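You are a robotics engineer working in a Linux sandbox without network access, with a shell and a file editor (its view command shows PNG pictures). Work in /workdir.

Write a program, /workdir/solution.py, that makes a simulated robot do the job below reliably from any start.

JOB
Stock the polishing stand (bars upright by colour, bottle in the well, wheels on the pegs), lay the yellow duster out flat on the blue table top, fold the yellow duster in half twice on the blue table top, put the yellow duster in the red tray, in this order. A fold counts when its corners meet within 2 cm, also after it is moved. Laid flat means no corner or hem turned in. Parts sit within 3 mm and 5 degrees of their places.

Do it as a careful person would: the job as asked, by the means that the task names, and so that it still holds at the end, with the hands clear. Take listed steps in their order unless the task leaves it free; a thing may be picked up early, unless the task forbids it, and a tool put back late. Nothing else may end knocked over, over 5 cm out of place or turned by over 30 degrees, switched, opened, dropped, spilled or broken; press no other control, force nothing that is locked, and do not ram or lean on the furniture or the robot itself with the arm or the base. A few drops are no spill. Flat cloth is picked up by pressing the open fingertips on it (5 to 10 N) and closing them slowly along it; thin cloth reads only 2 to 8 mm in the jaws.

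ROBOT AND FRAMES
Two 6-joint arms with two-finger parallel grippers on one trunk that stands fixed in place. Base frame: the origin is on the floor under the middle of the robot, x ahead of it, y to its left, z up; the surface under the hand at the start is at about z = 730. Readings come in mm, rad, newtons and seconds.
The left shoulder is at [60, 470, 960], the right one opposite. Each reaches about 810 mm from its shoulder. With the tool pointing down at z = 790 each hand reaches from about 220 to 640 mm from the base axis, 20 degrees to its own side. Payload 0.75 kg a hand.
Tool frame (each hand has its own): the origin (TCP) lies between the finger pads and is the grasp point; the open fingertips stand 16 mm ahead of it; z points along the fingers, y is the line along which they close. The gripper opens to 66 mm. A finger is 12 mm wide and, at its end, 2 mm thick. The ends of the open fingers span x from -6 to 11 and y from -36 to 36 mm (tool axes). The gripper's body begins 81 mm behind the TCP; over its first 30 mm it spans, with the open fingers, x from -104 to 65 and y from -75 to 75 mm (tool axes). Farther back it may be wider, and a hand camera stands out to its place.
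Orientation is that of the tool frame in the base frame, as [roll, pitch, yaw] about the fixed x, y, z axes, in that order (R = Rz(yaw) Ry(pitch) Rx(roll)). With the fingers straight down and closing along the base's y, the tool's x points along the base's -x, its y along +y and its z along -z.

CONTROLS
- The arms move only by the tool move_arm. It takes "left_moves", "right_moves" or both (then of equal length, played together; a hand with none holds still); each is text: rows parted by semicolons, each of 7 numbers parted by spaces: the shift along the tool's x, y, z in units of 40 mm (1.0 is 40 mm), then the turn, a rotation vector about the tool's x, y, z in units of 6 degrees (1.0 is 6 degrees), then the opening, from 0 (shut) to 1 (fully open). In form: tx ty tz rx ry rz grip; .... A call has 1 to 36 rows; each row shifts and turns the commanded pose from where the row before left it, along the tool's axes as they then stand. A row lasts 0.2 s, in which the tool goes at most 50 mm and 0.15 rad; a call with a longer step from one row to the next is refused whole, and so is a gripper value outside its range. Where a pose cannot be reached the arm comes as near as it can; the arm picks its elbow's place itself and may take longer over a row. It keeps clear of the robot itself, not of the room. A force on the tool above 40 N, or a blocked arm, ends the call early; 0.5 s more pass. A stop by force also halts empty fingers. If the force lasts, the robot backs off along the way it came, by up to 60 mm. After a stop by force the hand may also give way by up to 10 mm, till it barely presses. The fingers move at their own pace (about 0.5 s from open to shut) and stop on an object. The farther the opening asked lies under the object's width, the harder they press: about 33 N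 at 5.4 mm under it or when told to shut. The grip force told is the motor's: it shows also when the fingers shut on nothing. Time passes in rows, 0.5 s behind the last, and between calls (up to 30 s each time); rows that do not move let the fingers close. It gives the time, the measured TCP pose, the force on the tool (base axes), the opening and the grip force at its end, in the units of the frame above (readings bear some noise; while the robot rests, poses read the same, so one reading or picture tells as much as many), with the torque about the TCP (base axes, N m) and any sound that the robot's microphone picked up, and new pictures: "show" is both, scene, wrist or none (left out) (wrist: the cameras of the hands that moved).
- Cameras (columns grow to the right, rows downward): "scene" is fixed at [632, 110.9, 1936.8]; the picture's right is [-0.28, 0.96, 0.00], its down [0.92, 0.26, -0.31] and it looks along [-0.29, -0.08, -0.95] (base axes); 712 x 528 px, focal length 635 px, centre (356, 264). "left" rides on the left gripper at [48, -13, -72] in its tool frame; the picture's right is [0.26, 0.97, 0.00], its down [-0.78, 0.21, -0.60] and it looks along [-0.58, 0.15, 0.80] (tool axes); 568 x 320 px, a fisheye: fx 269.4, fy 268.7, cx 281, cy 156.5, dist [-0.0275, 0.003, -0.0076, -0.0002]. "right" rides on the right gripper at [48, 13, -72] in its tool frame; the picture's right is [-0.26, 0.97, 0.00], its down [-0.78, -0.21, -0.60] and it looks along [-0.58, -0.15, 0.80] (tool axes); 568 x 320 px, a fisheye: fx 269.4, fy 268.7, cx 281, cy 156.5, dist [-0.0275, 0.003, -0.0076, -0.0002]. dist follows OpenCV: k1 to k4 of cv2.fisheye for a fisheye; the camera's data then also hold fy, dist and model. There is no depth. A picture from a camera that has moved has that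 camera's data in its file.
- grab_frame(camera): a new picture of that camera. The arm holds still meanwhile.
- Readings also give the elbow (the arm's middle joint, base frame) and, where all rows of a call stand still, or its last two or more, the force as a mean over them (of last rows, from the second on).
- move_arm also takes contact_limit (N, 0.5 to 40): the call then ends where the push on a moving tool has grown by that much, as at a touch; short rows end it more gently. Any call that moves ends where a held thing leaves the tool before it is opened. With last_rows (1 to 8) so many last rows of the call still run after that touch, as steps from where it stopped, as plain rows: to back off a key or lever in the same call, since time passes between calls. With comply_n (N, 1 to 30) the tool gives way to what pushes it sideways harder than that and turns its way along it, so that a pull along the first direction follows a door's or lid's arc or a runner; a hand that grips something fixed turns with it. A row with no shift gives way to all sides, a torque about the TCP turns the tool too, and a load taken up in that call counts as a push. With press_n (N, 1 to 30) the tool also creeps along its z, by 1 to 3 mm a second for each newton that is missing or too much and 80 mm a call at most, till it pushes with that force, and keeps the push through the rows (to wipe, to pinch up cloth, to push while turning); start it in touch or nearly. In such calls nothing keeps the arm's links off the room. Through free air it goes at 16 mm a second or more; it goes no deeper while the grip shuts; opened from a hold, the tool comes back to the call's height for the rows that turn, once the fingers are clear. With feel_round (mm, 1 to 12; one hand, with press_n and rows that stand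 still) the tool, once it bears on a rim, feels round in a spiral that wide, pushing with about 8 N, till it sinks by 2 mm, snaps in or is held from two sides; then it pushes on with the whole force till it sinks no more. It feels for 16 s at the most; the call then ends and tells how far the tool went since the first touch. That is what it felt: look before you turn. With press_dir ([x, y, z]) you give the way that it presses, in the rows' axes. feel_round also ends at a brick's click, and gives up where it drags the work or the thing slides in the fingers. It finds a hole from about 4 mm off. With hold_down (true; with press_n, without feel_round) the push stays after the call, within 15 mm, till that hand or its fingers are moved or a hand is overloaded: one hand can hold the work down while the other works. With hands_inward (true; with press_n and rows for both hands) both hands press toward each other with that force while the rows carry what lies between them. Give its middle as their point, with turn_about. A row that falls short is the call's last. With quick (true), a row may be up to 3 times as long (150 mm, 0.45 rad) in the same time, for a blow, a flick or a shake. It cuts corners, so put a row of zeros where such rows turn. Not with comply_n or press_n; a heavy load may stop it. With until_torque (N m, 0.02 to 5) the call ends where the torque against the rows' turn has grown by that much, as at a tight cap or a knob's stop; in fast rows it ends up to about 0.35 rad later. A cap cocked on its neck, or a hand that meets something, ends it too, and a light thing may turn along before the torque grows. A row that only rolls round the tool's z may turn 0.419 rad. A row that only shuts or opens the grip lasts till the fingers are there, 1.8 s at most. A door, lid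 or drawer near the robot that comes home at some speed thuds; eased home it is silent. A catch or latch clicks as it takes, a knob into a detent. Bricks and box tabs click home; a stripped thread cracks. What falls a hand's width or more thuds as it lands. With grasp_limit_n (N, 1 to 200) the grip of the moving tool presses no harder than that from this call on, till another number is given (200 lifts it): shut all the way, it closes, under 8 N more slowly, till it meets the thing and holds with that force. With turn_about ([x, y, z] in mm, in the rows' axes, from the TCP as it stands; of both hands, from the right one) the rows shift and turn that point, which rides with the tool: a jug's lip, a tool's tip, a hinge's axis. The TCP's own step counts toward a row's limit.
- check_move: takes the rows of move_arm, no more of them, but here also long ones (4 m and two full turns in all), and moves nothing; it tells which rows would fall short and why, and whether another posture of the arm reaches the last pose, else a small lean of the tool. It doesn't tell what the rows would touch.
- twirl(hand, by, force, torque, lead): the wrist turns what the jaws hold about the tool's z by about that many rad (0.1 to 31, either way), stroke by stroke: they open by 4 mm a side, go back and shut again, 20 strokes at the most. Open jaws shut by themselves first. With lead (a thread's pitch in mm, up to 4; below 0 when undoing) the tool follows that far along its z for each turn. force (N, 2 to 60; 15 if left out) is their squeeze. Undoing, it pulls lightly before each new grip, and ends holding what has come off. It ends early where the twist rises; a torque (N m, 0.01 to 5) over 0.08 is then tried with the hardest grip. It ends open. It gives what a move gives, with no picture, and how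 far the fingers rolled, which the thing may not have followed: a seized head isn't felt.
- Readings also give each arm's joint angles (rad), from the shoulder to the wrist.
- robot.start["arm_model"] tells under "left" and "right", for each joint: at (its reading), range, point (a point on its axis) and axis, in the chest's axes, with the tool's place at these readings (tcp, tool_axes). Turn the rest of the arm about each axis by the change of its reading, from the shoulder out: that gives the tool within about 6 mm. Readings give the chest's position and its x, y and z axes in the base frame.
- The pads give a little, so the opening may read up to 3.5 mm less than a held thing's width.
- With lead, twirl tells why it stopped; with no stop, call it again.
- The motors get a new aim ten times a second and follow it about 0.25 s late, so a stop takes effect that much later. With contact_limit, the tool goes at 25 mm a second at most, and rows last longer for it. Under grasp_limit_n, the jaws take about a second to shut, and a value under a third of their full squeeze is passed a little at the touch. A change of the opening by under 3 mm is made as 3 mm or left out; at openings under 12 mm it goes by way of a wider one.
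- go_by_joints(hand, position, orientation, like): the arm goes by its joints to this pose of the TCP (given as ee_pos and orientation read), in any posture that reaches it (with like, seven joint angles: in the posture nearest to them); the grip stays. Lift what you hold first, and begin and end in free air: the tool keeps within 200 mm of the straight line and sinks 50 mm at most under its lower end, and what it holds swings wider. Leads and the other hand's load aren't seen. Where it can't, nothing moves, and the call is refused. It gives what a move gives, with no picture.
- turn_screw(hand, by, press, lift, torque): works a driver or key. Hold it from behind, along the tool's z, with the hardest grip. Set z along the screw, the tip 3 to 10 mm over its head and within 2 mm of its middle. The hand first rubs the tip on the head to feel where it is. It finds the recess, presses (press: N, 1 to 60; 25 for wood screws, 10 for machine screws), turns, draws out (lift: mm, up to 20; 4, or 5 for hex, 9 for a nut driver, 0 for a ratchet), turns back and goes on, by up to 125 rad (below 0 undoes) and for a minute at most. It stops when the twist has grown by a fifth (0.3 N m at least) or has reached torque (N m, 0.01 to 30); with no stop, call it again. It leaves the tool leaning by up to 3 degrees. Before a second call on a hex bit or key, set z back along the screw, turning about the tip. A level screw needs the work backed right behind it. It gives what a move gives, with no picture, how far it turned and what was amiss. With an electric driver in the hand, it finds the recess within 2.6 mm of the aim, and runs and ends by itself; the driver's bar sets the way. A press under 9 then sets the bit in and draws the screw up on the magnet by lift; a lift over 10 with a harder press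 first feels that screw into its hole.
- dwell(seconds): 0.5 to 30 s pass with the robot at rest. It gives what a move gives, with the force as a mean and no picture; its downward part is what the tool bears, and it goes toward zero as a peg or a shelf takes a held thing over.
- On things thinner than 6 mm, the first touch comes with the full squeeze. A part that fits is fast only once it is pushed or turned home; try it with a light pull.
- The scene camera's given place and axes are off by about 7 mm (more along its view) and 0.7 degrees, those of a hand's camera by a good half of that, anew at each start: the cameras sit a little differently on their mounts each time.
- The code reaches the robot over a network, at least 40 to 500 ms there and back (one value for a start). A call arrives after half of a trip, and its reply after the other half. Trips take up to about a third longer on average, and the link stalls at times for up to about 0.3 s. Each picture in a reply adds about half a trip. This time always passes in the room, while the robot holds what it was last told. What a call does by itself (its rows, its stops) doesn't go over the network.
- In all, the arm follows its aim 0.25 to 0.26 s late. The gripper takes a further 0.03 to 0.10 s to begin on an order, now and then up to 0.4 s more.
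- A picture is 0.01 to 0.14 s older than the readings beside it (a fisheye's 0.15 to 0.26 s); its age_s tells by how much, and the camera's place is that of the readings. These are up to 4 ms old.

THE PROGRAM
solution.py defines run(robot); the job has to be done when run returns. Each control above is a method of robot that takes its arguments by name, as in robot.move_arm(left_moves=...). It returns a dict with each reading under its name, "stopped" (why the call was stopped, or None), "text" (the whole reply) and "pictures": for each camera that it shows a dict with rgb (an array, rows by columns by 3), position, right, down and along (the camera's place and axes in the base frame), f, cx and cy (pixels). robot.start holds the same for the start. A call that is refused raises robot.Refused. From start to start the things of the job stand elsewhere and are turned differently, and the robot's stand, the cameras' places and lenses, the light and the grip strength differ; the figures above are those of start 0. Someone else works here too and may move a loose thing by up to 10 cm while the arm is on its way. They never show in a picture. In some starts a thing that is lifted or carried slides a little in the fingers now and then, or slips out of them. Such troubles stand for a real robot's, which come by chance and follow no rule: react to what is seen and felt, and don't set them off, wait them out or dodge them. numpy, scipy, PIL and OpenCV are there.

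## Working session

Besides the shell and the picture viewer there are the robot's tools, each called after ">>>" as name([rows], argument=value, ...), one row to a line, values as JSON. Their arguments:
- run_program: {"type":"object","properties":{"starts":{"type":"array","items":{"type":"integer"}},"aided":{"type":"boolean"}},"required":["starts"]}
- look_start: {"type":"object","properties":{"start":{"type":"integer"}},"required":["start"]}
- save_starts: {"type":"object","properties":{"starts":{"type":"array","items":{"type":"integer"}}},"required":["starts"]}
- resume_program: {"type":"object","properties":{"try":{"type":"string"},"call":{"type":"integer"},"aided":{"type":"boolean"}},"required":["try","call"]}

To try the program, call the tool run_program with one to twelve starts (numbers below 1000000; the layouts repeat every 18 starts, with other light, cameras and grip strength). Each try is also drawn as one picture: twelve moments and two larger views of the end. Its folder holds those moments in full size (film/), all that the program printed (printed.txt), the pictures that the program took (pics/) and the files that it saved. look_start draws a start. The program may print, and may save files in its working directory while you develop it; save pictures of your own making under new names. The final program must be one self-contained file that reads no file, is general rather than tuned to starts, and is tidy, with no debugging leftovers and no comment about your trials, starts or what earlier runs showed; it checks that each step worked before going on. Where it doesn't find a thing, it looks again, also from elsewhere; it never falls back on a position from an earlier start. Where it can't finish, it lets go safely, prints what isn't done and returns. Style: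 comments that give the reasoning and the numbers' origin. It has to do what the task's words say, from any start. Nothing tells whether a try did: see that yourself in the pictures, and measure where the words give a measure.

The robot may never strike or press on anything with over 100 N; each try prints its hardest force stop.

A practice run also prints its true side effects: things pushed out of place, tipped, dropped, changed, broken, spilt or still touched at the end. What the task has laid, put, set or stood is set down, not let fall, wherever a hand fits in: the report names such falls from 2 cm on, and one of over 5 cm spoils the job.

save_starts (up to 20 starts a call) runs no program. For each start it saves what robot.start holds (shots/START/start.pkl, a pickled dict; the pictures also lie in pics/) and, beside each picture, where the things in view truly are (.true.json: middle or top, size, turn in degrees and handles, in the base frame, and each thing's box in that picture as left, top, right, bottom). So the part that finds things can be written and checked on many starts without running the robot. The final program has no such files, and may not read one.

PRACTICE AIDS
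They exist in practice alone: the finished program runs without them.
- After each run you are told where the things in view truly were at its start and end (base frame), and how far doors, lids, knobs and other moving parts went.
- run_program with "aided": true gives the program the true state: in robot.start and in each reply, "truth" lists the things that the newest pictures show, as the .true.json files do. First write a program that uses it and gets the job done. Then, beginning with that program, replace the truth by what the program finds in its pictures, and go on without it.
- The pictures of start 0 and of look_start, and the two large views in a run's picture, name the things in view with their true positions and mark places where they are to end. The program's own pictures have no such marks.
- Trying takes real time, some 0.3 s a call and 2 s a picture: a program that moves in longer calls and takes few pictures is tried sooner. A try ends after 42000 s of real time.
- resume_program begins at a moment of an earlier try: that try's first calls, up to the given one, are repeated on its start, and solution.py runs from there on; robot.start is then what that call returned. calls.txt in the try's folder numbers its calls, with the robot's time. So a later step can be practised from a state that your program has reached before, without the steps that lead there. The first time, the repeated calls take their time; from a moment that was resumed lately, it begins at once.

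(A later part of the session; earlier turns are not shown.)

View /workdir/v/a.png

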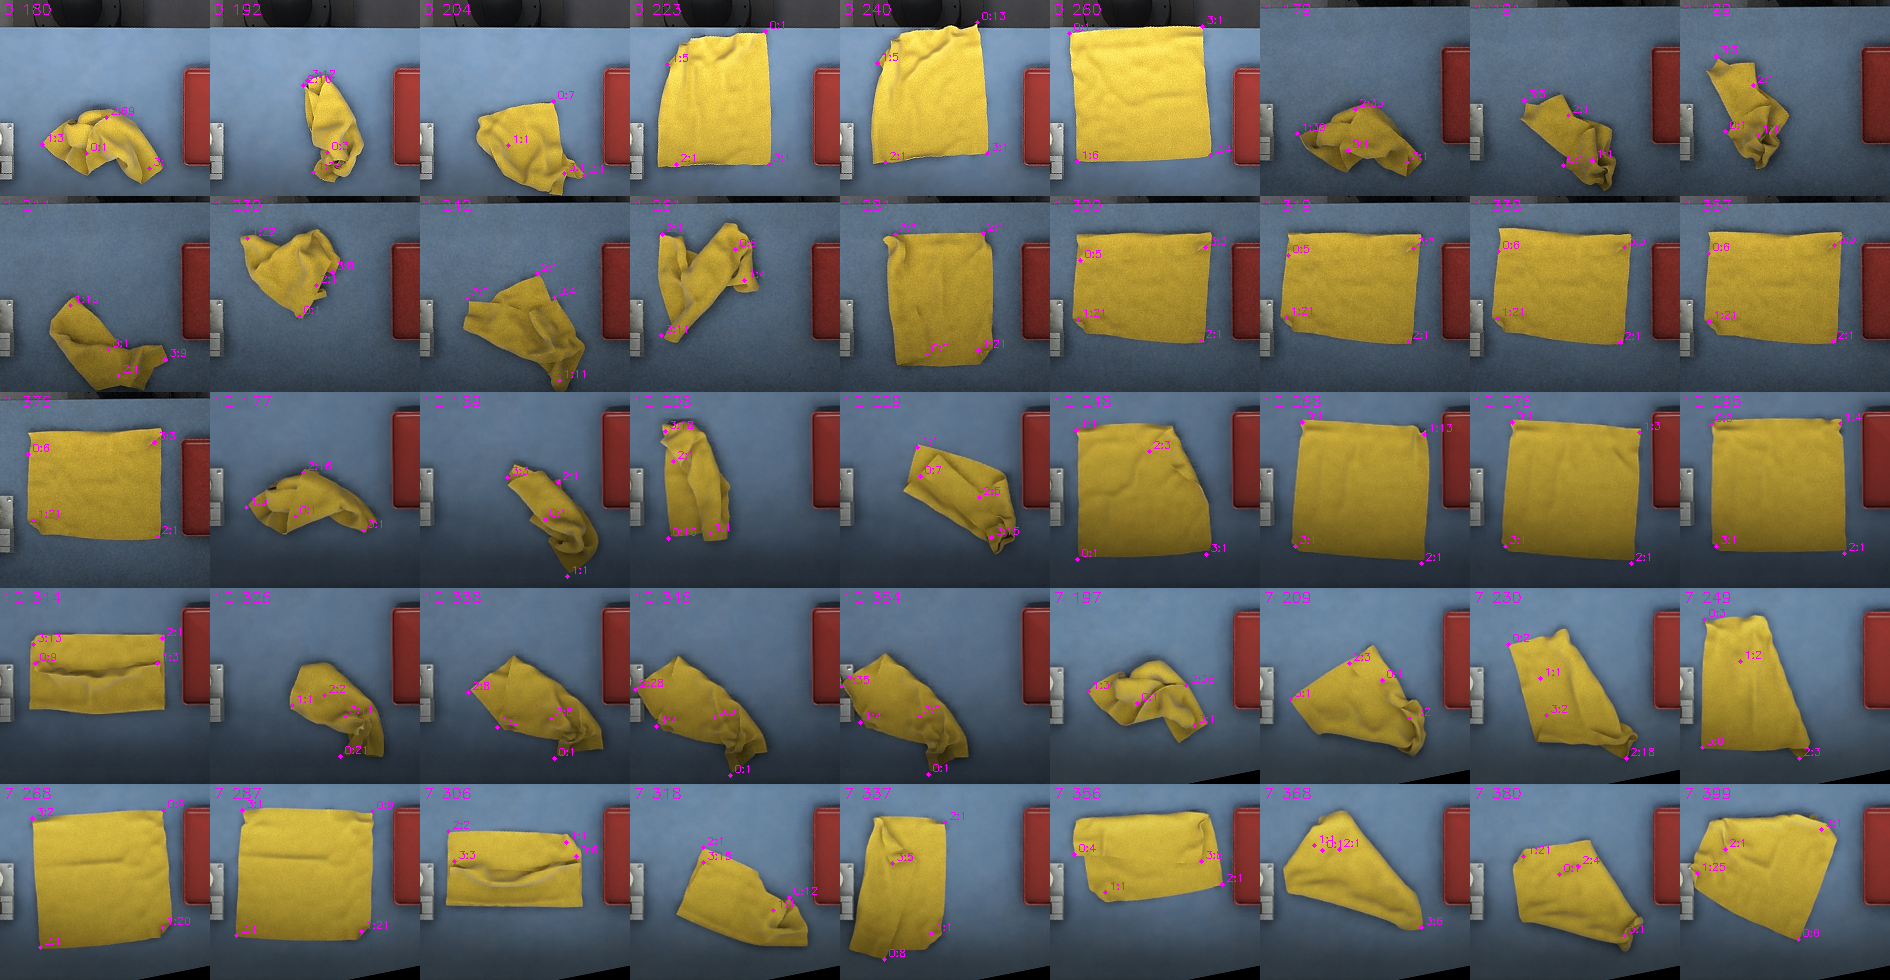

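```bash
cd /workdir && python3 dev/sv.py 10 2.4 045_start2:tag=SPREAD 045_start8:tag=SPREAD 045_start10:tag=SPREAD; python3 dev/lg.py 045_start0 "" 170 | tail -n 42 | grep -v "CHECKPOINT\|pressed" | cut -c1-190 | tail -n 24; grep -A12 "^\[138" runs/045_start17/out.txt | cut -c1-160 | head -5;  python3 dev/lg.py 045_start12 "RECT" 120; python3 dev/lg.py 045_start7 "RECT" 120 | sed -n 6,7p
```

```text
260 spots [391 188] [402. -54]
265 pinched left [ 2.1 -3.1 2.2] [-3. 2.1 9. ] 3.50
270 pinched right [3.8 4.3 3.2] [-1.8 -3.1 9.1] 3.00
271 pinched! [[282,-83,1],[537,-56,6],[508,236,4],[267,214,2]] sides [256,293,242,297] top 24 open 0.86
273 hung! [[520,-53,1],[548,-42,7],[529,244,20],[524,225,3]] sides [31,287,26,278] top 146 open 0.12
275 laid [[435,-57,6],[446,-50,10],[428,243,5],[436,232,1]] sides [14,294,14,289] top 30 open 0.48
280 fold_across [[435,-57,6],[446,-50,10],[431,243,6],[438,231,1]] sides [14,293,15,288] top 27 open 0.51
280 RECT [[443,240],[295,238],[299,-59],[447,-57]] [148 296 148 296] [ 6.5 9.6 5. 10. ] 207
280 GAPS {(1,0): 13,(3,2): 14} (array([371. , 90]),array([1.,0.]),array([148,296]))
283 spot [371 88]
288 pinched left [0.2 0.2 2.4] [-4.8 6.6 11] 1.90
289 pinched! [[434,-64,7],[446,-43,7],[435,224,5],[442,215,1]] sides [24,267,12,279] top 28 open 0.47
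291 hung! [[376,-92,6],[432,-26,1],[438,48,16],[322,113,1]] sides [87,76,134,212] top 150 open 0.25
293 laid [[333,-40,6],[465,67,10],[447,70,1],[333,133,1]] sides [170,20,130,173] top 38 open 0.34
297 fold_along [[333,-40,6],[466,67,11],[447,69,1],[333,133,1]] sides [171,22,131,173] top 38 open 0.35
297 RECT [[376,229],[252,33],[377,-45],[500,151]] [231 147 231 147] [30 16 20 84] 174
297 GAPS {(2,1): 19} (array([376, 91]),array([ 0.8,-0.5]),array([147,231]))
307 pinched left [ -7.1 -20 3.3] [-3.6 5. 8.4] 7.80
308 pinched! [[336,-32,6],[472,80,16],[455,73,1],[339,141,1]] sides [176,24,134,173] top 34 open 0.33
310 hung! [[395,117,6],[507,275,89],[495,291,58],[381,269,1]] sides [211,37,129,153] top 193 open 0.22
315 into_tray [[394,159,7],[533,360,9],[501,318,5],[381,269,1]] sides [244,53,130,111] top 38 open 0.37
315 RECT [[409,444],[316,209],[441,160],[533,395]] [252 133 252 133] [39 14. 94. 3.6] 177
315 GAPS {(2,1): 53} (array([424,302. ]),array([ 0.9,-0.4]),array([133,252]))

[138 284s 277w] tracked blue 0.79 0.88 [-0.2  0.7  0. ]
[148 284s 816w] Traceback (most recent call last):
  File "solution.py", line 2376, in run
    w.calibrate(); w.stock(); note('STOCKED'); checkpoint(w)
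                   ~~~~~~~^^
== 045_start12
177 RECT [107. 260] [ 57 3.7 27 260] 152 [(1.8,0.5),(4.1,0.0)] [(156,False),(113,False)]
189 RECT [257 93] [26 36 53 16] 147 [(3.8,0.4),(1.2,0.7)] [(251,False),(116,False)]
208 RECT [259 133] [12 1.5 31. 14] 171 [(3.4,0.2),(0.8,0.8),(3.7,0.6)] [(247,False),(243,False),(134,False),(125,False)]
229 RECT [136. 266] [82 5.9 0.8 34] 181 [(3,0.0),(0.8,0.6),(2.2,0.2),(3.9,0.0)] [(207,False),(247,False),(110,False),(24
248 RECT [290 287] [8.3 2.2 5.7 5. ] 274 [(2.2,0.2),(0.8,0.9),(1.3,0.7),(4.4,0.0)] [(294,True),(279,True),(136,False),(2
268 RECT [291 291] [14 3.4 13 2.3] 289 [(2,0.3),(0.7,0.9),(3.6,0.8)] [(282,False),(280,True),(287,True),(269,False)]
276 RECT [291 291] [ 1.2 3.1 13 2.3] 290 [(2,0.3),(0.6,0.8),(0.7,0.9),(3.6,0.8)] [(289,True),(280,True),(287,True),(283,
295 RECT [291 291] [ 2.1 2.5 3.5 13] 290 [(3,0.2),(0.6,0.9),(1,0.3),(3.5,0.8)] [(286,True),(282,True),(282,True),(281,Tr
314 RECT [169 295] [ 1.7 11 1.2 2.3] 222 [(0.6,0.6),(0.9,0.9),(0.7,0.5),(2.6,0.5)] [(290,True),(298,True),(166,False),(1
326 RECT [119 234] [11 41 36 61. ] 155 [(2.9,0.4),(2.9,0.2),(3.8,0.1)] [(118,False),(153,False),(90,False),(97,False),(9
338 RECT [124 284. ] [49 1.3 3.3 22] 181 [(0.8,0.9),(2.1,0.5),(3.4,0.1)] [(124,False),(123,False),(104,False),(197,False
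346 RECT [123 286] [14 1.9 13 1. ] 184 [(2.8,0.3),(3.1,0.1),(1.7,0.7)] [(119,False),(119,False),(126,False),(206,False),
354 RECT [124 283. ] [19 0.3 26 4. ] 185 [(4.4,0.3),(1.7,0.4),(1.9,0.5),(3,0.1)] [(119,False),(119,False),(197,False),(9
268 RECT [289 292] [21 5.1 6.3 4.9] 288 [(2.5,0.3),(1.6,0.3),(0.8,0.9)] [(279,True),(277,False),(283,True),(258,False)]
287 RECT [287 293] [ 5.4 8.3 5.2 21] 287 [(3.8,0.2),(1.7,0.2),(0.9,0.9)] [(278,False),(277,True),(280,True),(258,False)]
```

View /workdir/v/a.png

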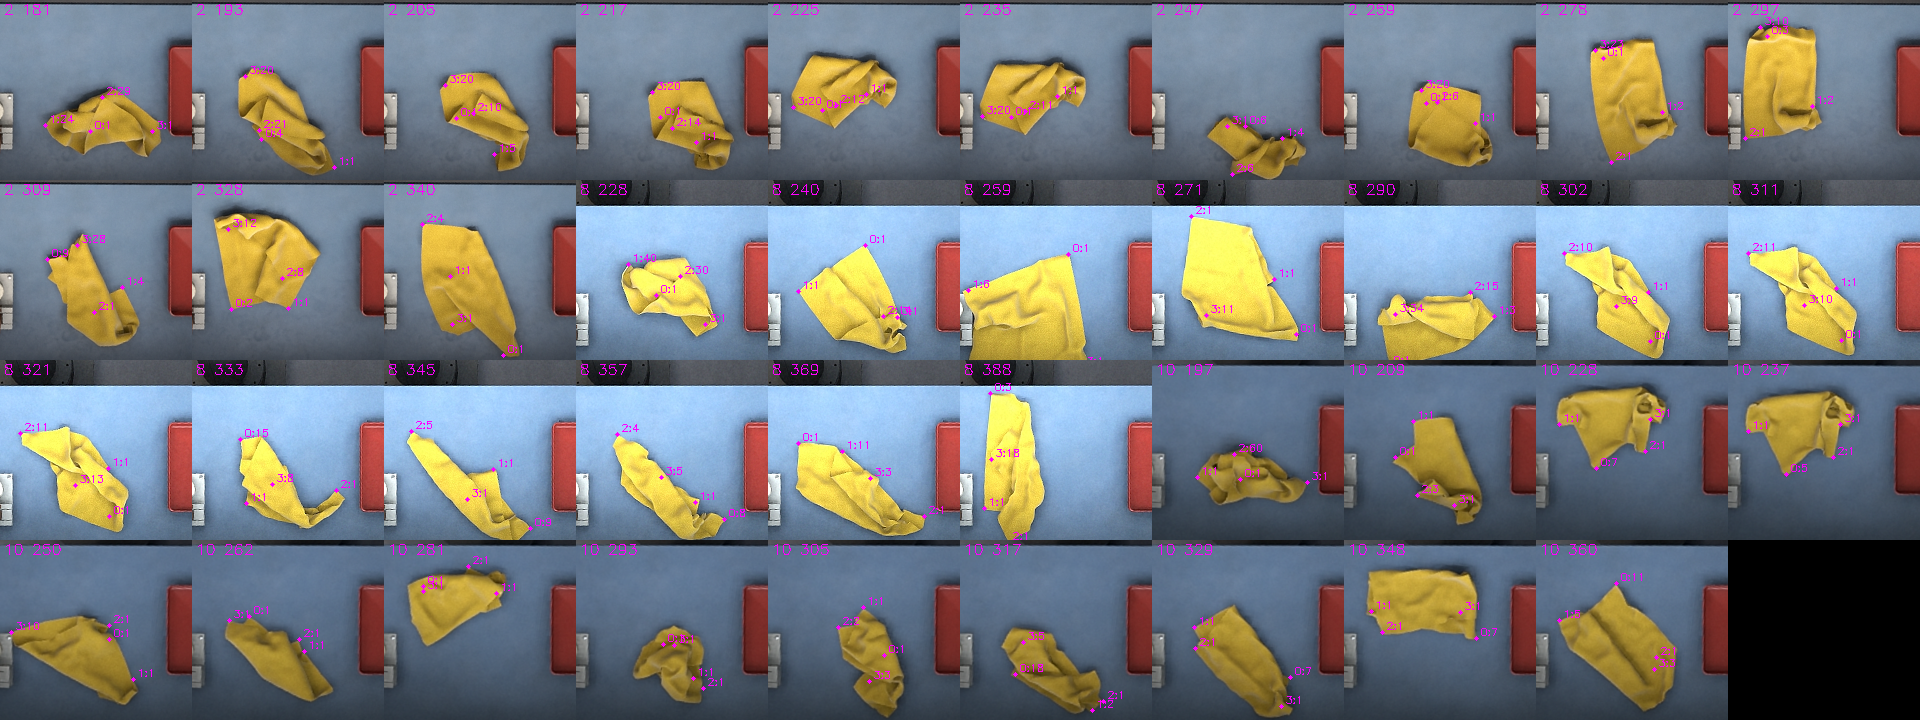

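```bash
cd /workdir
cat > dev/t32.py <<'E'
from off import *
import json
ims=[];labs=[]
for s in range(18):
    f=glob.glob('/workdir/shots/%d/pics/*scene.png'%s)[0]; cam=json.load(open(f[:-4]+'.json')); tr=json.load(open(f[:-4]+'.true.json'))
    tr=tr if isinstance(tr,list) else tr.get('things',tr)
    t=[x for x in tr if x['name']=='yellow duster'][0]
    im=cv2.imread(f)[...,::-1]; m=np.array(t['middle']); res=0.9
    xs=np.arange(m[0]-110,m[0]+110,res); ys=np.arange(m[1]-160,m[1]+160,res)
    def pr(P):
        d=P-np.array(cam['position']); z=d@np.array(cam['along'])
        return np.stack([cam['cx']+cam['f']*(d@np.array(cam['right']))/z,cam['cy']+cam['f']*(d@np.array(cam['down']))/z],-1)
    P=np.stack([*np.meshgrid(xs,ys,indexing='ij'),np.full((len(xs),len(ys)),735.)],-1); px=pr(P).astype(np.float32)
    o=cv2.remap(np.ascontiguousarray(im),px[...,0],px[...,1],cv2.INTER_CUBIC)
    for k,c in enumerate(t['own_corners']):
        c=np.array(c); p=np.array(cam['position']); q=p+(c-p)*(735-p[2])/(c[2]-p[2]); u=(int((q[1]-ys[0])/res),int((q[0]-xs[0])/res))
        cv2.circle(o,u,2,(255,0,255),-1); cv2.putText(o,'%d:%d'%(k,c[2]-730),(u[0]+4,u[1]-3),0,.4,(255,0,255),1)
    ims.append(o); labs.append(str(s))
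show(ims,5,1,labs)
E
cd dev && python3 t32.py
```

```text
Traceback (most recent call last):
  File "/workdir/dev/t32.py", line 8, in <module>
    im=cv2.imread(f)[...,::-1]; m=np.array(t['middle']); res=0.9
                                           ~^^^^^^^^^^
KeyError: 'middle'
```

View /workdir/v/a.png

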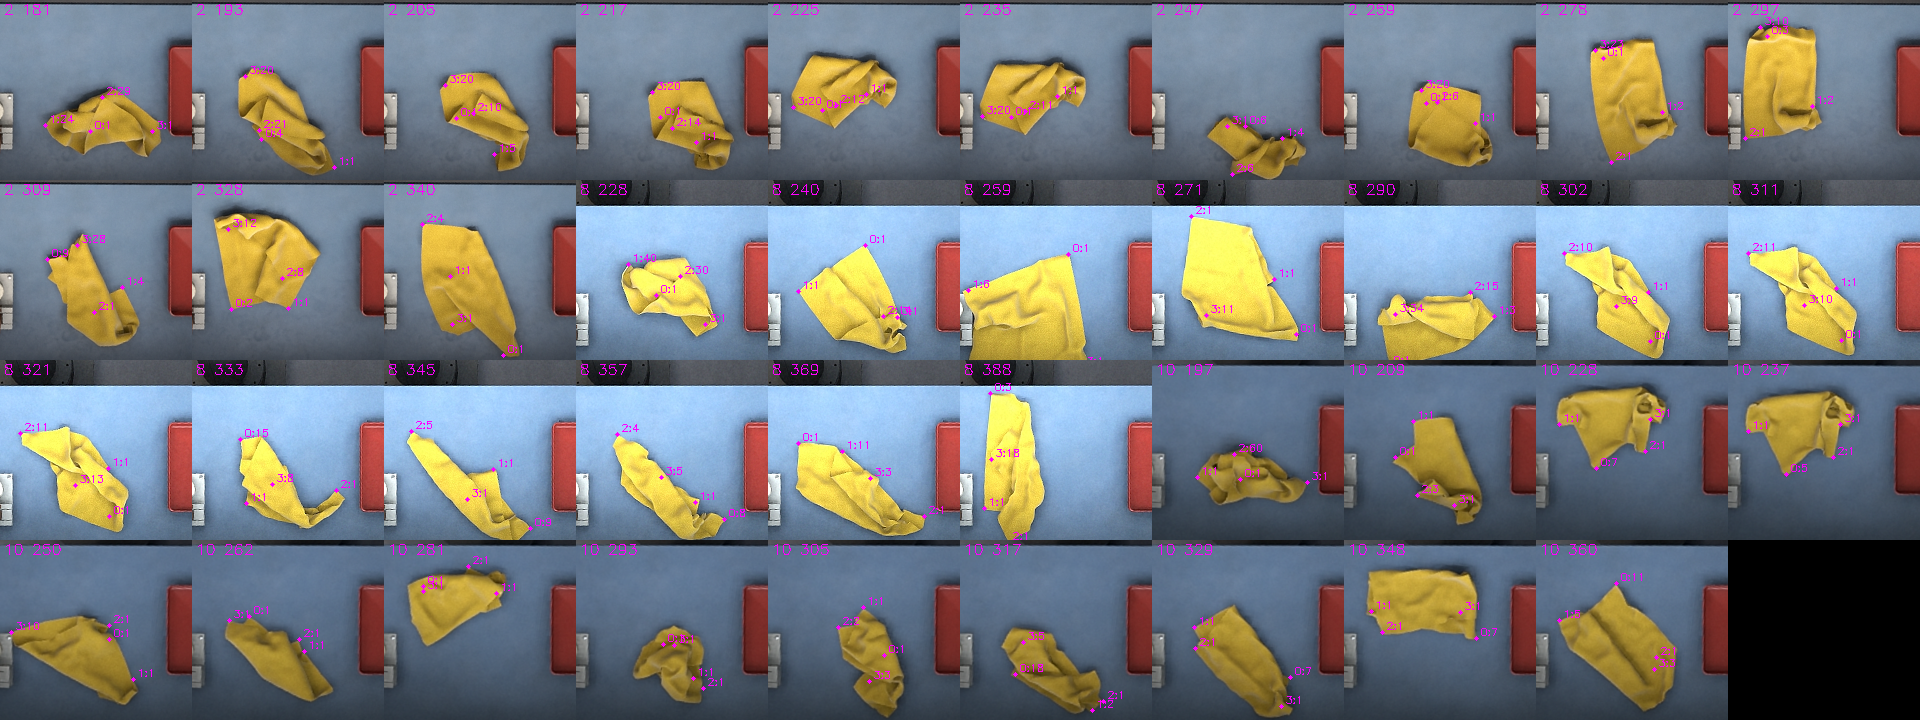

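```bash
cd /workdir/dev && sed -i "s/m=np.array(t\['middle'\])/m=np.array(t['own_corners'])[[1,3]].mean(0)-(15,0,0)/" t32.py && python3 t32.py
```

```text
(no output)
```

View /workdir/v/a.png

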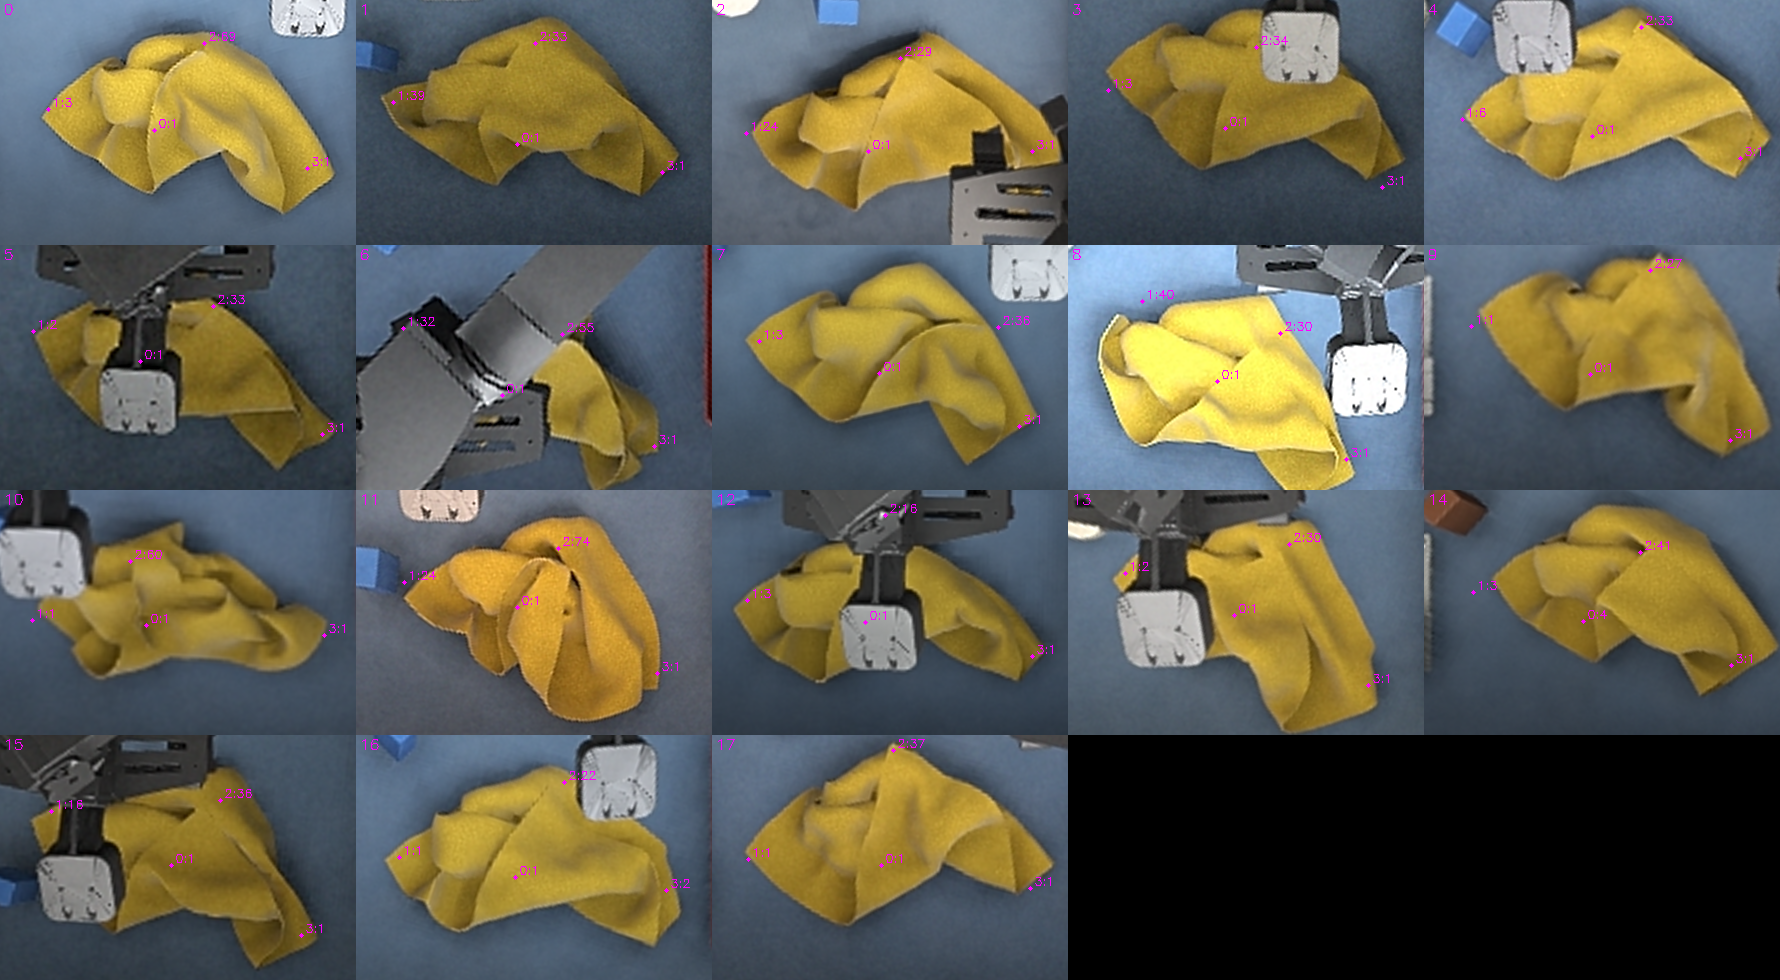

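```bash
cd /workdir && python3 dev/pin.py 039 | awk '/^==/{printf "\n%s: ",$2; next} {o=$2; l=$3; s=""; for(i=4;i<=NF;i++){ if($i ~ /^c[0-3]@/) s=s substr($i,4) "/"; if($i ~ /^w[0-9]/) s=s $i ","; if($i=="LOST") s=s "!"}; printf "%s %s(%s) ", substr(o,3), l, s}' ; echo; python3 dev/sv.py 12 2.9 039_start0:tag=SPREAD 039_start1:tag=SPREAD 039_start3:tag=SPREAD 039_start7:tag=SPREAD 039_start8:tag=SPREAD 039_start10:tag=SPREAD; grep -n "def trail" -A42 src_old5/70_duster.py
```

```text
039_start0: .30 T(31/w1.9,) .41 W(19/w3.8,48/w3.8,) .65 L(103/w4.5,58/w2.6,) .49 L(72/w8.3,54/w2.2,) .53 T(41/w0.0,!) .55 R(130/) .55 L(66/w7.4,62/w3.4,) .66 L(58/w3.8,101/w4.3,) .64 L(105/w3.4,58/w3.4,) .65 L(103/w3.4,40/w2.2,) .67 L(103/w4.6,23/w2.4,) .65 L(106/w2.6,16/w2.9,) .61 L(114/w4.6,24/w6.7,) 
039_start1: .29 T(9/w3.0,) .38 W(24/w2.6,34/w3.0,) .51 R(65/) .50 W(16/w4.0,100/w0.3,!) .51 W(20/w3.0,34/w1.7,) .50 T(43/w2.0,) .39 T(47/w1.7,) .37 R(60/) .38 W(31/w8.9,15/w1.7,!) .31 T(15/w2.6,) .37 W(56/w4.3,20/w4.6,) .56 L(82/w4.0,97/w2.0,) .59 L(54/w7.9,71/w3.3,) 
039_start10: .27 T(50/w8.3,) .36 W(21/w3.0,20/w2.3,) .55 R(124/) .50 W(87/w3.7,60/w3.0,) .50 W(68/w0.5,!) .52 T(39/w0.0,!) .51 L(71/w0.0,!) .52 R(117/) .53 L(47/w3.9,79/w3.0,) .45 L(70/w1.6,37/w3.9,) .51 T(42/w0.9,!) .51 L(91/w3.9,7/w2.1,) .47 R(107/) 
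039_start12: .28 T(33/w4.4,) .30 W(10/w4.8,97/w1.7,) .75 W(19/w2.5,7/w2.7,) .91 I(25/32/) .94 |(126/w2.5,144/w2.1,161/w8.4,) 
039_start14: .30 T(32/w5.1,) 
039_start16: .32 T(43/w3.7,) .33 T(27/w0.0,!) .33 T(41/w2.7,) .32 R(95/) .33 W(25/w2.7,49/w2.7,) .84 R(135/) .64 W(20/w2.0,19/w6.5,) .95 I(43/24/) .96 I(17/) .94 L(21/w3.2,16/w1.7,) .87 R(172/) .84 L(24/w3.1,16/w2.6,) .88 R(173/) 
039_start17: .30 T(34/w2.6,) .42 T(6/w3.9,) .39 R(35/) .42 W(76/w3.2,15/w2.7,) .58 R(124/) .59 L(16/w4.1,18/w7.1,) .93 I(7/) .94 I(13/) .95 L(18/w2.7,21/w2.4,) .93 L(11/w3.1,24/w4.1,) .96 |(136/w7.0,139/w2.7,175/w12.9,129/w10.9,) 
039_start2: .32 T(42/w3.4,) .35 T(17/w1.9,) .49 R(35/) .53 R(52/) .53 W(43/w4.7,19/w3.1,) .97 |(134/w1.9,146/w0.0,) 
039_start3: .30 T(37/w2.5,) .51 W(71/w2.0,17/w2.2,) .87 L(13/w3.9,13/w1.4,) .80 R(151/) .67 R(135/) .68 W(14/w4.1,20/w2.9,) .79 L(13/w3.9,22/w2.9,) .88 L(6/w7.6,22/w3.4,) .88 L(6/w3.4,26/w2.0,) .89 R(159/) .41 T(42/w1.7,!) .41 R(88/) .43 W(18/w1.7,96/w3.5,) 
039_start4: .30 T(15/w4.1,) .31 T(47/w3.3,) .51 W(121/w4.4,23/w1.5,) .57 R(133/) .52 W(91/w1.9,25/w1.9,) .74 W(19/w3.0,23/w2.2,) .95 I(28/32/) .94 I(31/) .93 L(23/w2.6,22/w1.5,) .95 I(29/) .94 I(22/) .93 L(21/w2.2,16/w10.0,) .87 L(27/w6.7,18/w5.2,) 
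039_start7: .31 T(34/w2.0,) .51 W(19/w2.6,47/w0.4,!) .51 W(22/w1.7,45/w4.0,) .83 R(90/) .76 L(21/w2.7,20/w1.4,!) .37 T(49/w0.0,!) .37 R(65/) .38 W(29/w2.9,115/w7.3,) .50 T(43/w4.9,) .34 R(50/) .32 W(26/w4.0,104/w2.6,!) .34 T(37/w0.7,!) .35 T(43/w2.1,) 
039_start8: .31 T(18/w0.0,!) .35 T(22/w2.8,) .33 T(44/w0.3,!) .35 T(46/w0.0,!) .36 T(41/w0.0,!) .36 T(42/w0.0,!) .37 T(42/w0.0,!) .36 T(43/w1.6,!) .38 R(77/) .43 R(77/) .44 W(101/w2.5,19/w2.2,) .41 W(24/w2.5,99/w2.8,) .54 R(119/) 
124:    def trail(self, cloth, deeper):
125-        """Hang the duster from one point, which untangles it, and drag it away from the robot.
126-
127-        What hangs lowest is always one of its own corners, and that comes to trail on the table.
128-        """
129-        goal = np.array([PLATFORM_X + 130, self.bed[1] - 145])      # for that corner
130-        course = max(42 * DEG, np.arccos(min(1.0, (self.farthest - 55 - goal[0]) / TRAIL)))
131-        way = rot_z(course)[:2, 0]
132-        spots = [(corner.inside(TIP_DEPTH + deeper), -corner.inward) for corner in sorted(cloth.corners(), key=lambda corner: -corner.chance)]
133-        for arm, (spot, out) in itertools.product(self.arms, spots + [(cloth.middle, way)]):
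134-            # The wrist can turn the tip to the front only if the tip lies to the left of the hand's heading.
135-            options = [option for option in self.pinch_options(arm, spot, left_of(out), (-45, -30, -15, 0, 15, 30, 45), SPAN)
136-                       if np.sin(angle_of(out) - heading_of(option[1])) > 0]
137-            if options:
138-                break
139-        pose = min(options, key=lambda option: option[0], default=(0, None))[1]
140-        self.pinch(arm, pose)
141-        if arm is self.right:       # only fetch it
142-            spot = self.bed - (60, 60)
143-            return self.carry(arm, [tips(arm) + 380 * UP, at(spot, 380)])
144-        start, heading = goal - 60 * way, heading_of(pose) + course - angle_of(out)
145-        self.carry(arm, [tips(arm) + 200 * UP, at((start + self.bed) / 2, 400), at(start, 400)], heading)
146-        cloth_truth(self, "hung!")
147-        self.carry(arm, [at(start + step * way, height) for step, height in
148-                         ((60, 340), (190, 275), (300, 190), (385, 90), (TRAIL + 60, 30), (TRAIL + 60, 10))], heading)
149-        self.let_go(arm)
150-
151-    def iron(self, cloth):
152-        """Open the corners that are turned onto the duster: one fingertip pins it, the other strokes outward."""
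153-        corners = cloth.quad()
154-        for corner, short in zip(corners, cloth.shortfalls()):
155-            out = unit(corner - corners.mean(0))
156-            spot = corner - (2 * short + 17) * out          # the corner's tip lies twice as far in as its fold
157-            options = [(*option, arm) for arm in self.arms if short >= BLUNT
158-                       for option in self.pinch_options(arm, spot + 25 * out, left_of(out), (-30, -15, 0, 15, 30), 64)]
159-            note("IRON", corner, short, len(options))
160-            if options:
161-                _, pose, arm = min(options, key=lambda option: option[0])
162-                way = pose.R[:, 1] * np.sign(pose.R[:2, 1] @ out)
163-                R = rot(2.5 * DEG * np.cross(way, UP)) @ pose.R      # so that the pinning finger bears the load
164-                self.touch(arm, Pose(at(corner - (2 * short + 7) * out, 0) - 10 * way - R @ PINCH, R), 14, 5)
165-                widths = np.arange(19, 65, 5.0)
166-                self.stroke(arm, [arm.pose.moved(way * (width - 14) / 2) for width in widths], widths, 5)
```

View /workdir/v/a.png

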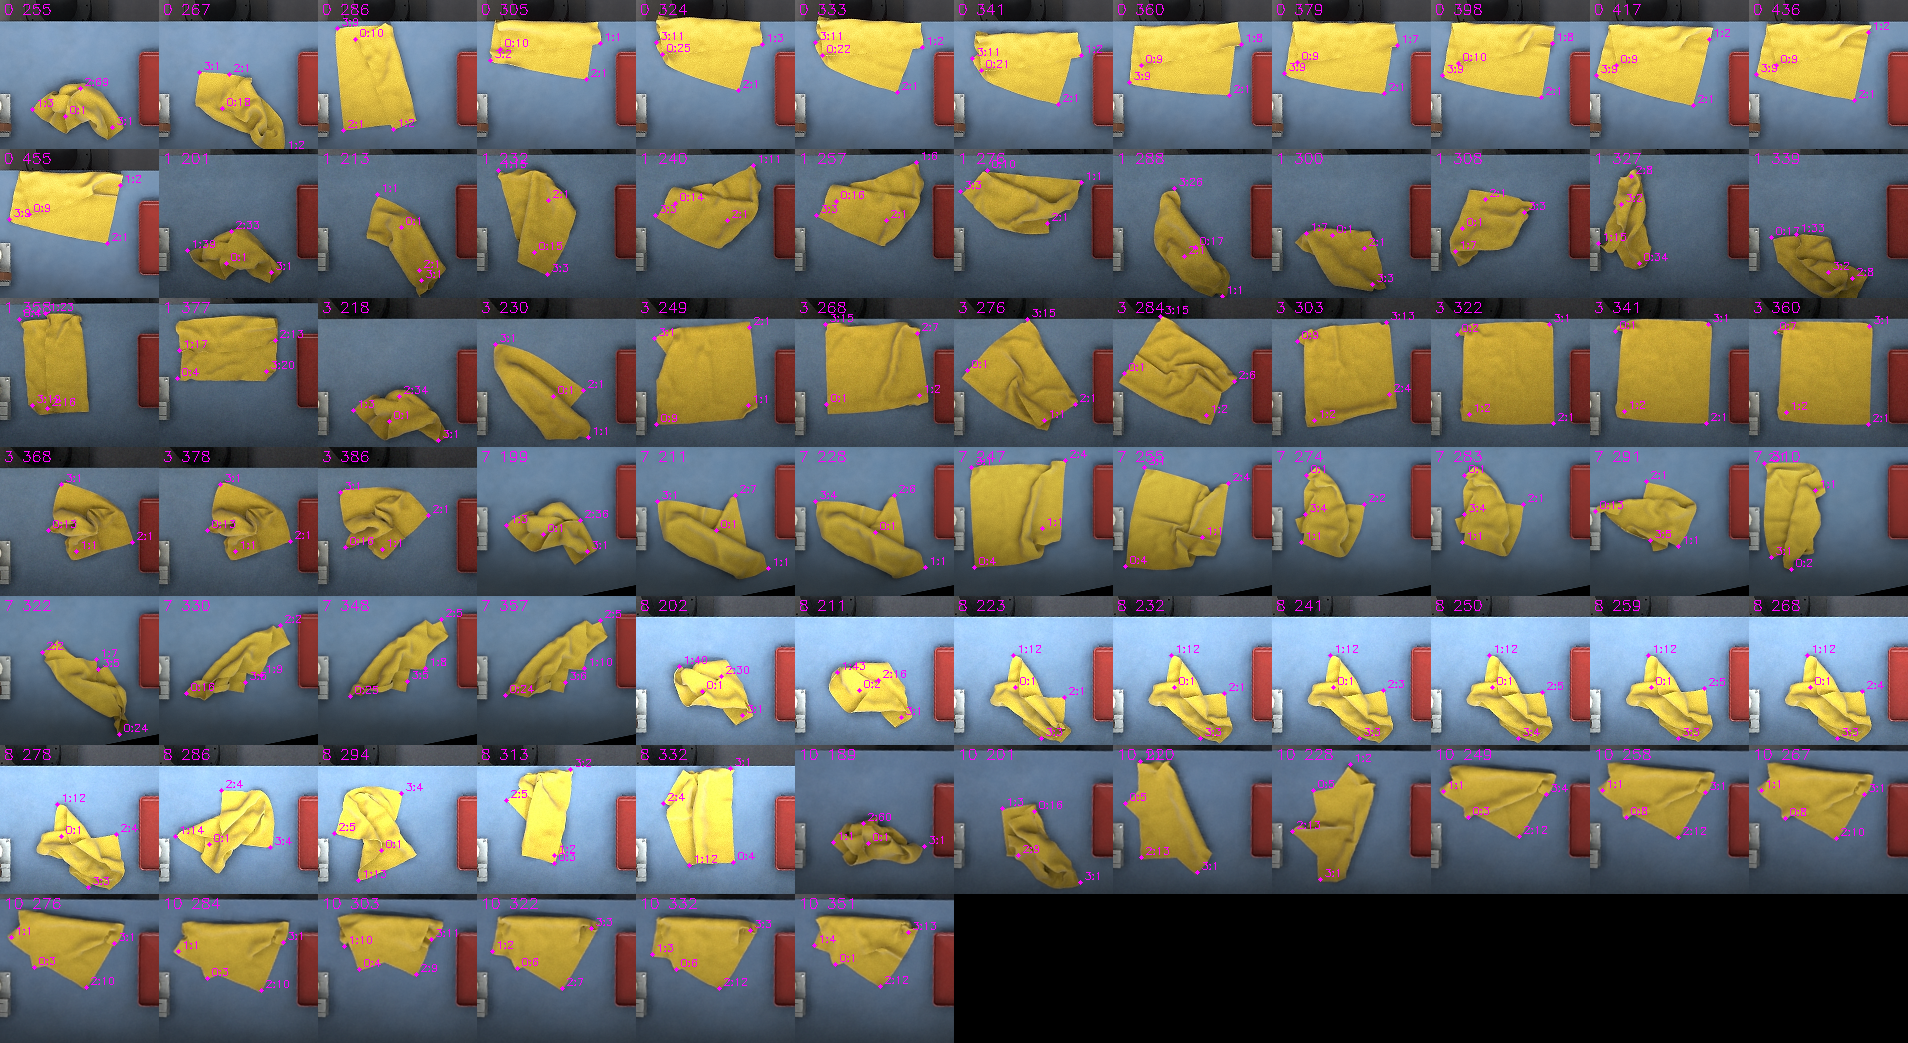

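```bash
cd /workdir && ls runs/045_start0/v2[7-9]*.pkl | tr '\n' ' '; cat dev/off.py | head -40; cat src/20_vision.py
```

```text
runs/045_start0/v271.pkl runs/045_start0/v273.pkl runs/045_start0/v275.pkl runs/045_start0/v280.pkl runs/045_start0/v282.pkl runs/045_start0/v289.pkl runs/045_start0/v291.pkl runs/045_start0/v293.pkl runs/045_start0/v297.pkl runs/045_start0/v299.pkl from lib import *
import lib,pickle,glob,sys
sys.path.insert(0,'/workdir')
from mont import mont
np.set_printoptions(suppress=True,precision=1,linewidth=220)
def load(f):
    d=pickle.load(open(f,'rb'));L=d['lens']
    pic=dict(rgb=d['rgb'],f=L['focal'][0],fy=L['focal'][1],cx=L['centre'][0],cy=L['centre'][1],dist=L['dist'])
    v=View(pic,Pose(d['p'],d['R']));v.clear=np.unpackbits(d['clear'])[:v.clear.size].reshape(v.clear.shape)>0;v.reference=d['ref'];v.d=d;v.name=d['name'];v.truth=d['truth']
    v.hands={k:Pose(p,R) for k,(p,R,w) in d['hands'].items()}
    return v
def img(v,s=1): return cv2.resize(v.rgb.astype(np.uint8),None,fx=s,fy=s,interpolation=cv2.INTER_CUBIC)
def dots(im,px,s=1,c=(255,0,255),r=1):
    for u in np.atleast_2d(px):
        if abs(u).max()<5000: cv2.circle(im,tuple(((u+.5)*s-.5).round().astype(int).tolist()),r,c,-1)
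    return im
def show(ims,cols=2,s=1,labels=None,out='/workdir/v/a.png'): mont(ims,cols,s,out,labels)
# ---------------------------------------------------------------- cameras and edge fitting

class Lens:
    """Maps between a camera's own frame and its pixels (pinhole, or OpenCV's fisheye)."""

    def __init__(self, picture):
        self.focal = np.array([picture["f"], picture.get("fy", picture["f"])])
        self.centre = np.array([picture["cx"], picture["cy"]], float)
        self.dist = picture.get("dist")

    def stretch(self, angle):
        return np.polyval([*self.dist[::-1], 1.0], angle * angle)

    def pixels(self, X):
        if self.dist is None:
            return X[..., :2] / X[..., 2:] * self.focal + self.centre
        radius = np.hypot(X[..., 0], X[..., 1]) + 1e-9
        angle = np.minimum(np.arctan2(radius, X[..., 2]), 1.4)      # the model turns back beyond 80 degrees
        return X[..., :2] * (angle * self.stretch(angle) / radius)[..., None] * self.focal + self.centre

    def rays(self, pixels):
        m = (np.asarray(pixels, float) - self.centre) / self.focal
        if self.dist is None:
            return unit(np.concatenate([m, np.ones_like(m[..., :1])], -1))
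        radius = norm(m) + 1e-9
        angle = radius
        for _ in range(6):
            angle = radius / self.stretch(angle)
        return np.concatenate([m * (np.sin(angle) / radius)[..., None], np.cos(angle)[..., None]], -1)


def given_pose(picture):
    axes = np.array([picture["right"], picture["down"], picture["along"]], float).T
    return Pose(picture["position"], Rotation.from_matrix(axes).as_matrix())


class View:
    """A picture with its camera's pose; `clear` marks the pixels that nothing of the robot covers."""

    def __init__(self, picture, pose):
        self.picture, self.rgb = picture, np.asarray(picture["rgb"], np.float32)
        self.lens, self.pose = Lens(picture), pose
        self.clear = np.ones(self.rgb.shape[:2], bool)
        self.blurred = {}
        smooth = cv2.GaussianBlur(self.rgb, (0, 0), 0.7)
        logs = np.log(smooth + 4)
        self.light = smooth.mean(2)
        self.chroma = np.dstack([logs[..., 0] - logs[..., 1], logs[..., 2] - logs[..., 1]])

    def project(self, points, pose=None):
        pose = pose or self.pose
        return self.lens.pixels((np.asarray(points, float) - pose.p) @ pose.R)

    def lift(self, pixels, height):
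        """The points `height` over the table that show at these pixels."""
        rays = self.lens.rays(pixels) @ self.pose.R.T
        return self.pose.p + rays * (TABLE_Z + height - self.pose.p[2]) / np.minimum(rays[..., 2:], -1e-3)

    def spots(self, height=0.0):
        """The same for every pixel of the picture."""
        return self.lift(np.indices(self.clear.shape)[::-1].transpose(1, 2, 0), height)

    def colours(self, pixels, blur=0.6):
        if blur not in self.blurred:
            self.blurred[blur] = cv2.GaussianBlur(self.rgb, (0, 0), blur)
        where = [pixels[..., 1], pixels[..., 0]]
        return np.stack([map_coordinates(self.blurred[blur][..., k], where, order=1, mode="nearest")
                         for k in range(3)], -1)

    def shows(self, pixels, border=3):
        rows, columns = self.clear.shape
        x, y = np.rint(pixels[..., 0]).astype(int), np.rint(pixels[..., 1]).astype(int)
        inside = (x >= border) & (x < columns - border) & (y >= border) & (y < rows - border)
        return inside & self.clear[y.clip(0, rows - 1), x.clip(0, columns - 1)]

    def silhouette(self, points):
        """Mask of the convex body that the points span."""
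        mask = np.zeros(self.clear.shape, np.uint8)
        pixels = np.clip(self.project(points), -2000, 2000)
        cv2.fillConvexPoly(mask, cv2.convexHull(np.rint(pixels * 8).astype(np.int32)), 1, shift=3)
        return mask > 0

    def cover(self, points, margin=2):
        self.clear = self.clear & ~grown(self.silhouette(points), margin)

    def table_chroma(self, region):
        """The blue top is the commonest bluish thing in a region of the table: take that colour."""
        chroma = self.chroma[region & self.clear]
        bluish = chroma[:, 1] - chroma[:, 0]
        low, high = np.percentile(bluish, (60, 92))
        return np.median(chroma[(bluish >= low) & (bluish <= high)], 0)

    def painted(self, colour):
        """Mask of one colour. Its limits lie between the clusters of log(R/G) and log(B/G), taken
        against the blue top's own, which cancels the light's and the camera's cast."""
        u, v = (self.chroma - self.reference).transpose(2, 0, 1)
        if colour == "blue":
            mask = (v - u > 0.24) & (u < -0.1)
        elif colour == "green":
            mask = (u < -0.15) & (v < -0.3)
        elif colour == "brown":
            mask = (u > 0.42) & (u < 0.8) & (v < -0.55 * u) & (v > -1.25 * u)
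        elif colour == "red":
            mask = (u > 0.65) & (v > -0.55 * u)
        elif colour == "yellow":
            mask = (v < -0.55) & (u > 0.1) & (v < -1.5 * u)
        else:
            mask = (np.hypot(u - 0.19, v + 0.22) < 0.16)        # grey or white
        return mask & (self.light > 22) & self.clear


def grown(mask, pixels):
    """A mask widened by so many pixels, or narrowed if the number is negative."""
    disc = cv2.getStructuringElement(cv2.MORPH_ELLIPSE, (2 * abs(pixels) + 1,) * 2)
    return (cv2.dilate if pixels > 0 else cv2.erode)(mask.astype(np.uint8), disc) > 0


def blobs(mask, least):
    """Connected pieces of a mask with at least so many pixels, largest first."""
    count, labels, stats, _ = cv2.connectedComponentsWithStats(mask.astype(np.uint8))
    order = sorted(range(1, count), key=lambda k: -stats[k, cv2.CC_STAT_AREA])
    return [labels == k for k in order if stats[k, cv2.CC_STAT_AREA] >= least]


def mask_pixels(mask):
    return np.argwhere(mask)[:, ::-1].astype(float)


# An edge model is an array with one row per sample: point, direction across the edge, direction
# along it, and the mix of R, G, B that rises across it (all zero: any change of colour will do).
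RED, GREEN, BLUE = (1, 0, 0), (0, 1, 0), (0, 0, 1)
BLUISH, LIGHT, ANY = (-1.5, 0, 1.5), (0.4, 0.4, 0.4), (0, 0, 0)


def edge_line(a, b, across, mix, step=4.0):
    a, b = np.array(a, float), np.array(b, float)
    count = max(2, int(norm(b - a) / step))
    parts = (np.arange(count) + 1.0) / (count + 1)
    return np.c_[a + parts[:, None] * (b - a), np.tile([*across, *unit(b - a), *mix], (count, 1))]


def edge_box(x0, x1, y0, y1, z, mix, inward, step=4.0):
    """A level rectangle whose colour rises inward (1) or outward (-1)."""
    corners = np.array([(x0, y0, z), (x1, y0, z), (x1, y1, z), (x0, y1, z)], float)
    return np.vstack([edge_line(a, b, inward * np.cross(UP, unit(b - a)), mix, step)
                      for a, b in zip(corners, np.roll(corners, -1, 0))])


def ring(radius, z, count=32):
    angles = np.arange(count) * 2 * np.pi / count
    return np.c_[radius * np.cos(angles), radius * np.sin(angles), np.full(count, float(z))]


def edge_ring(centre, radius, mix, inward, count=32):
    out = ring(1.0, 0.0, count)
    return np.c_[centre + radius * out, -inward * out, np.cross(UP, out), np.tile(mix, (count, 1))]


def edge_pixels(view, seen_from, edges):
    """Pixels and unit normals of the edges for a camera at `seen_from` in the edges' own frame."""
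    pixels = view.project(edges[:, :3], seen_from)
    along = unit(view.project(edges[:, :3] + 0.1 * edges[:, 6:9], seen_from) - pixels)
    normals = np.c_[-along[:, 1], along[:, 0]]
    across = view.project(edges[:, :3] + 0.1 * edges[:, 3:6], seen_from) - pixels
    return pixels, normals * np.where(np.sum(normals * across, 1) < 0, -1, 1)[:, None]


class Matches:
    """For each edge sample, the nearest strong edge of the right kind within `reach` pixels."""

    def __init__(self, view, seen_from, edges, reach):
        pixels, normals = edge_pixels(view, seen_from, edges)
        shown = view.shows(pixels)
        edges, pixels, normals = edges[shown], pixels[shown], normals[shown]
        offsets = np.arange(-reach - 1, reach + 1.1, 0.5)
        colours = view.colours(pixels[:, None] + offsets[:, None] * normals[:, None], max(0.6, reach / 6))
        change, offsets = colours[:, 2:] - colours[:, :-2], offsets[1:-1]
        mixes = edges[:, None, 9:12]
        rise = np.where(mixes.any(-1), np.sum(change * mixes, -1), norm(change) / 1.5)
        peaks = (rise[:, 1:-1] >= rise[:, :-2]) & (rise[:, 1:-1] >= rise[:, 2:])
        best = np.argmax(peaks * rise[:, 1:-1] * np.exp(-0.5 * (offsets[1:-1] / reach) ** 2), 1) + 1
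        before, top, after = (rise[np.arange(len(rise)), best + k] for k in (-1, 0, 1))
        found = (top >= before) & (top >= after) & (top > 6 / max(1.0, reach / 5))   # 6 levels a pixel beat the grain
        shift = offsets[best] + 0.25 * (before - after) / np.minimum(before - 2 * top + after, -1e-6)
        self.view, self.sought = view, len(edges)
        self.points, self.normals = edges[found, :3], normals[found]
        self.pixels = (pixels + shift[:, None] * normals)[found]

    def misses(self, seen_from):
        return np.sum((self.view.project(self.points, seen_from) - self.pixels) * self.normals, 1)

    def hits(self, seen_from, within=0.9):
        return int(np.sum(np.abs(self.misses(seen_from)) < within))


def softened(misses, scale):
    """Residuals whose squares follow Cauchy's loss, so that wrong matches count little."""
    return scale * np.sign(misses) * np.sqrt(np.log1p((misses / scale) ** 2))


def fit_edges(view, edges, seen_from, spread, reaches=(8, 5, 3, 2)):
    """Fit numbers x, each about as large as `spread` says, until the edges lie on the picture's.

    seen_from(x) is the camera's pose in the edges' frame; `edges` may be a function of that pose.
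    Returns x, the count of samples that agree and the count that were in view.
    """
    spread = np.asarray(spread, float)
    x, matches = np.zeros(len(spread)), None
    for reach in reaches:
        matches = Matches(view, seen_from(x), edges(seen_from(x)) if callable(edges) else edges, reach)
        x = least_squares(lambda v: np.r_[softened(matches.misses(seen_from(v)), reach / 4), v / spread],
                          x, x_scale=spread, max_nfev=10).x
    return x, matches.hits(seen_from(x)), matches.sought


def edge_score(view, seen_from, edges, blur=2.0):
    """How well signed edges agree with the picture: a broad measure for coarse searches."""
    pixels, normals = edge_pixels(view, seen_from, edges)
    change = view.colours(pixels + 1.5 * blur * normals, blur) - view.colours(pixels - 1.5 * blur * normals, blur)
    return float(np.sum(np.tanh(np.sum(change * edges[:, 9:12], 1) / 40) * view.shows(pixels)))
```

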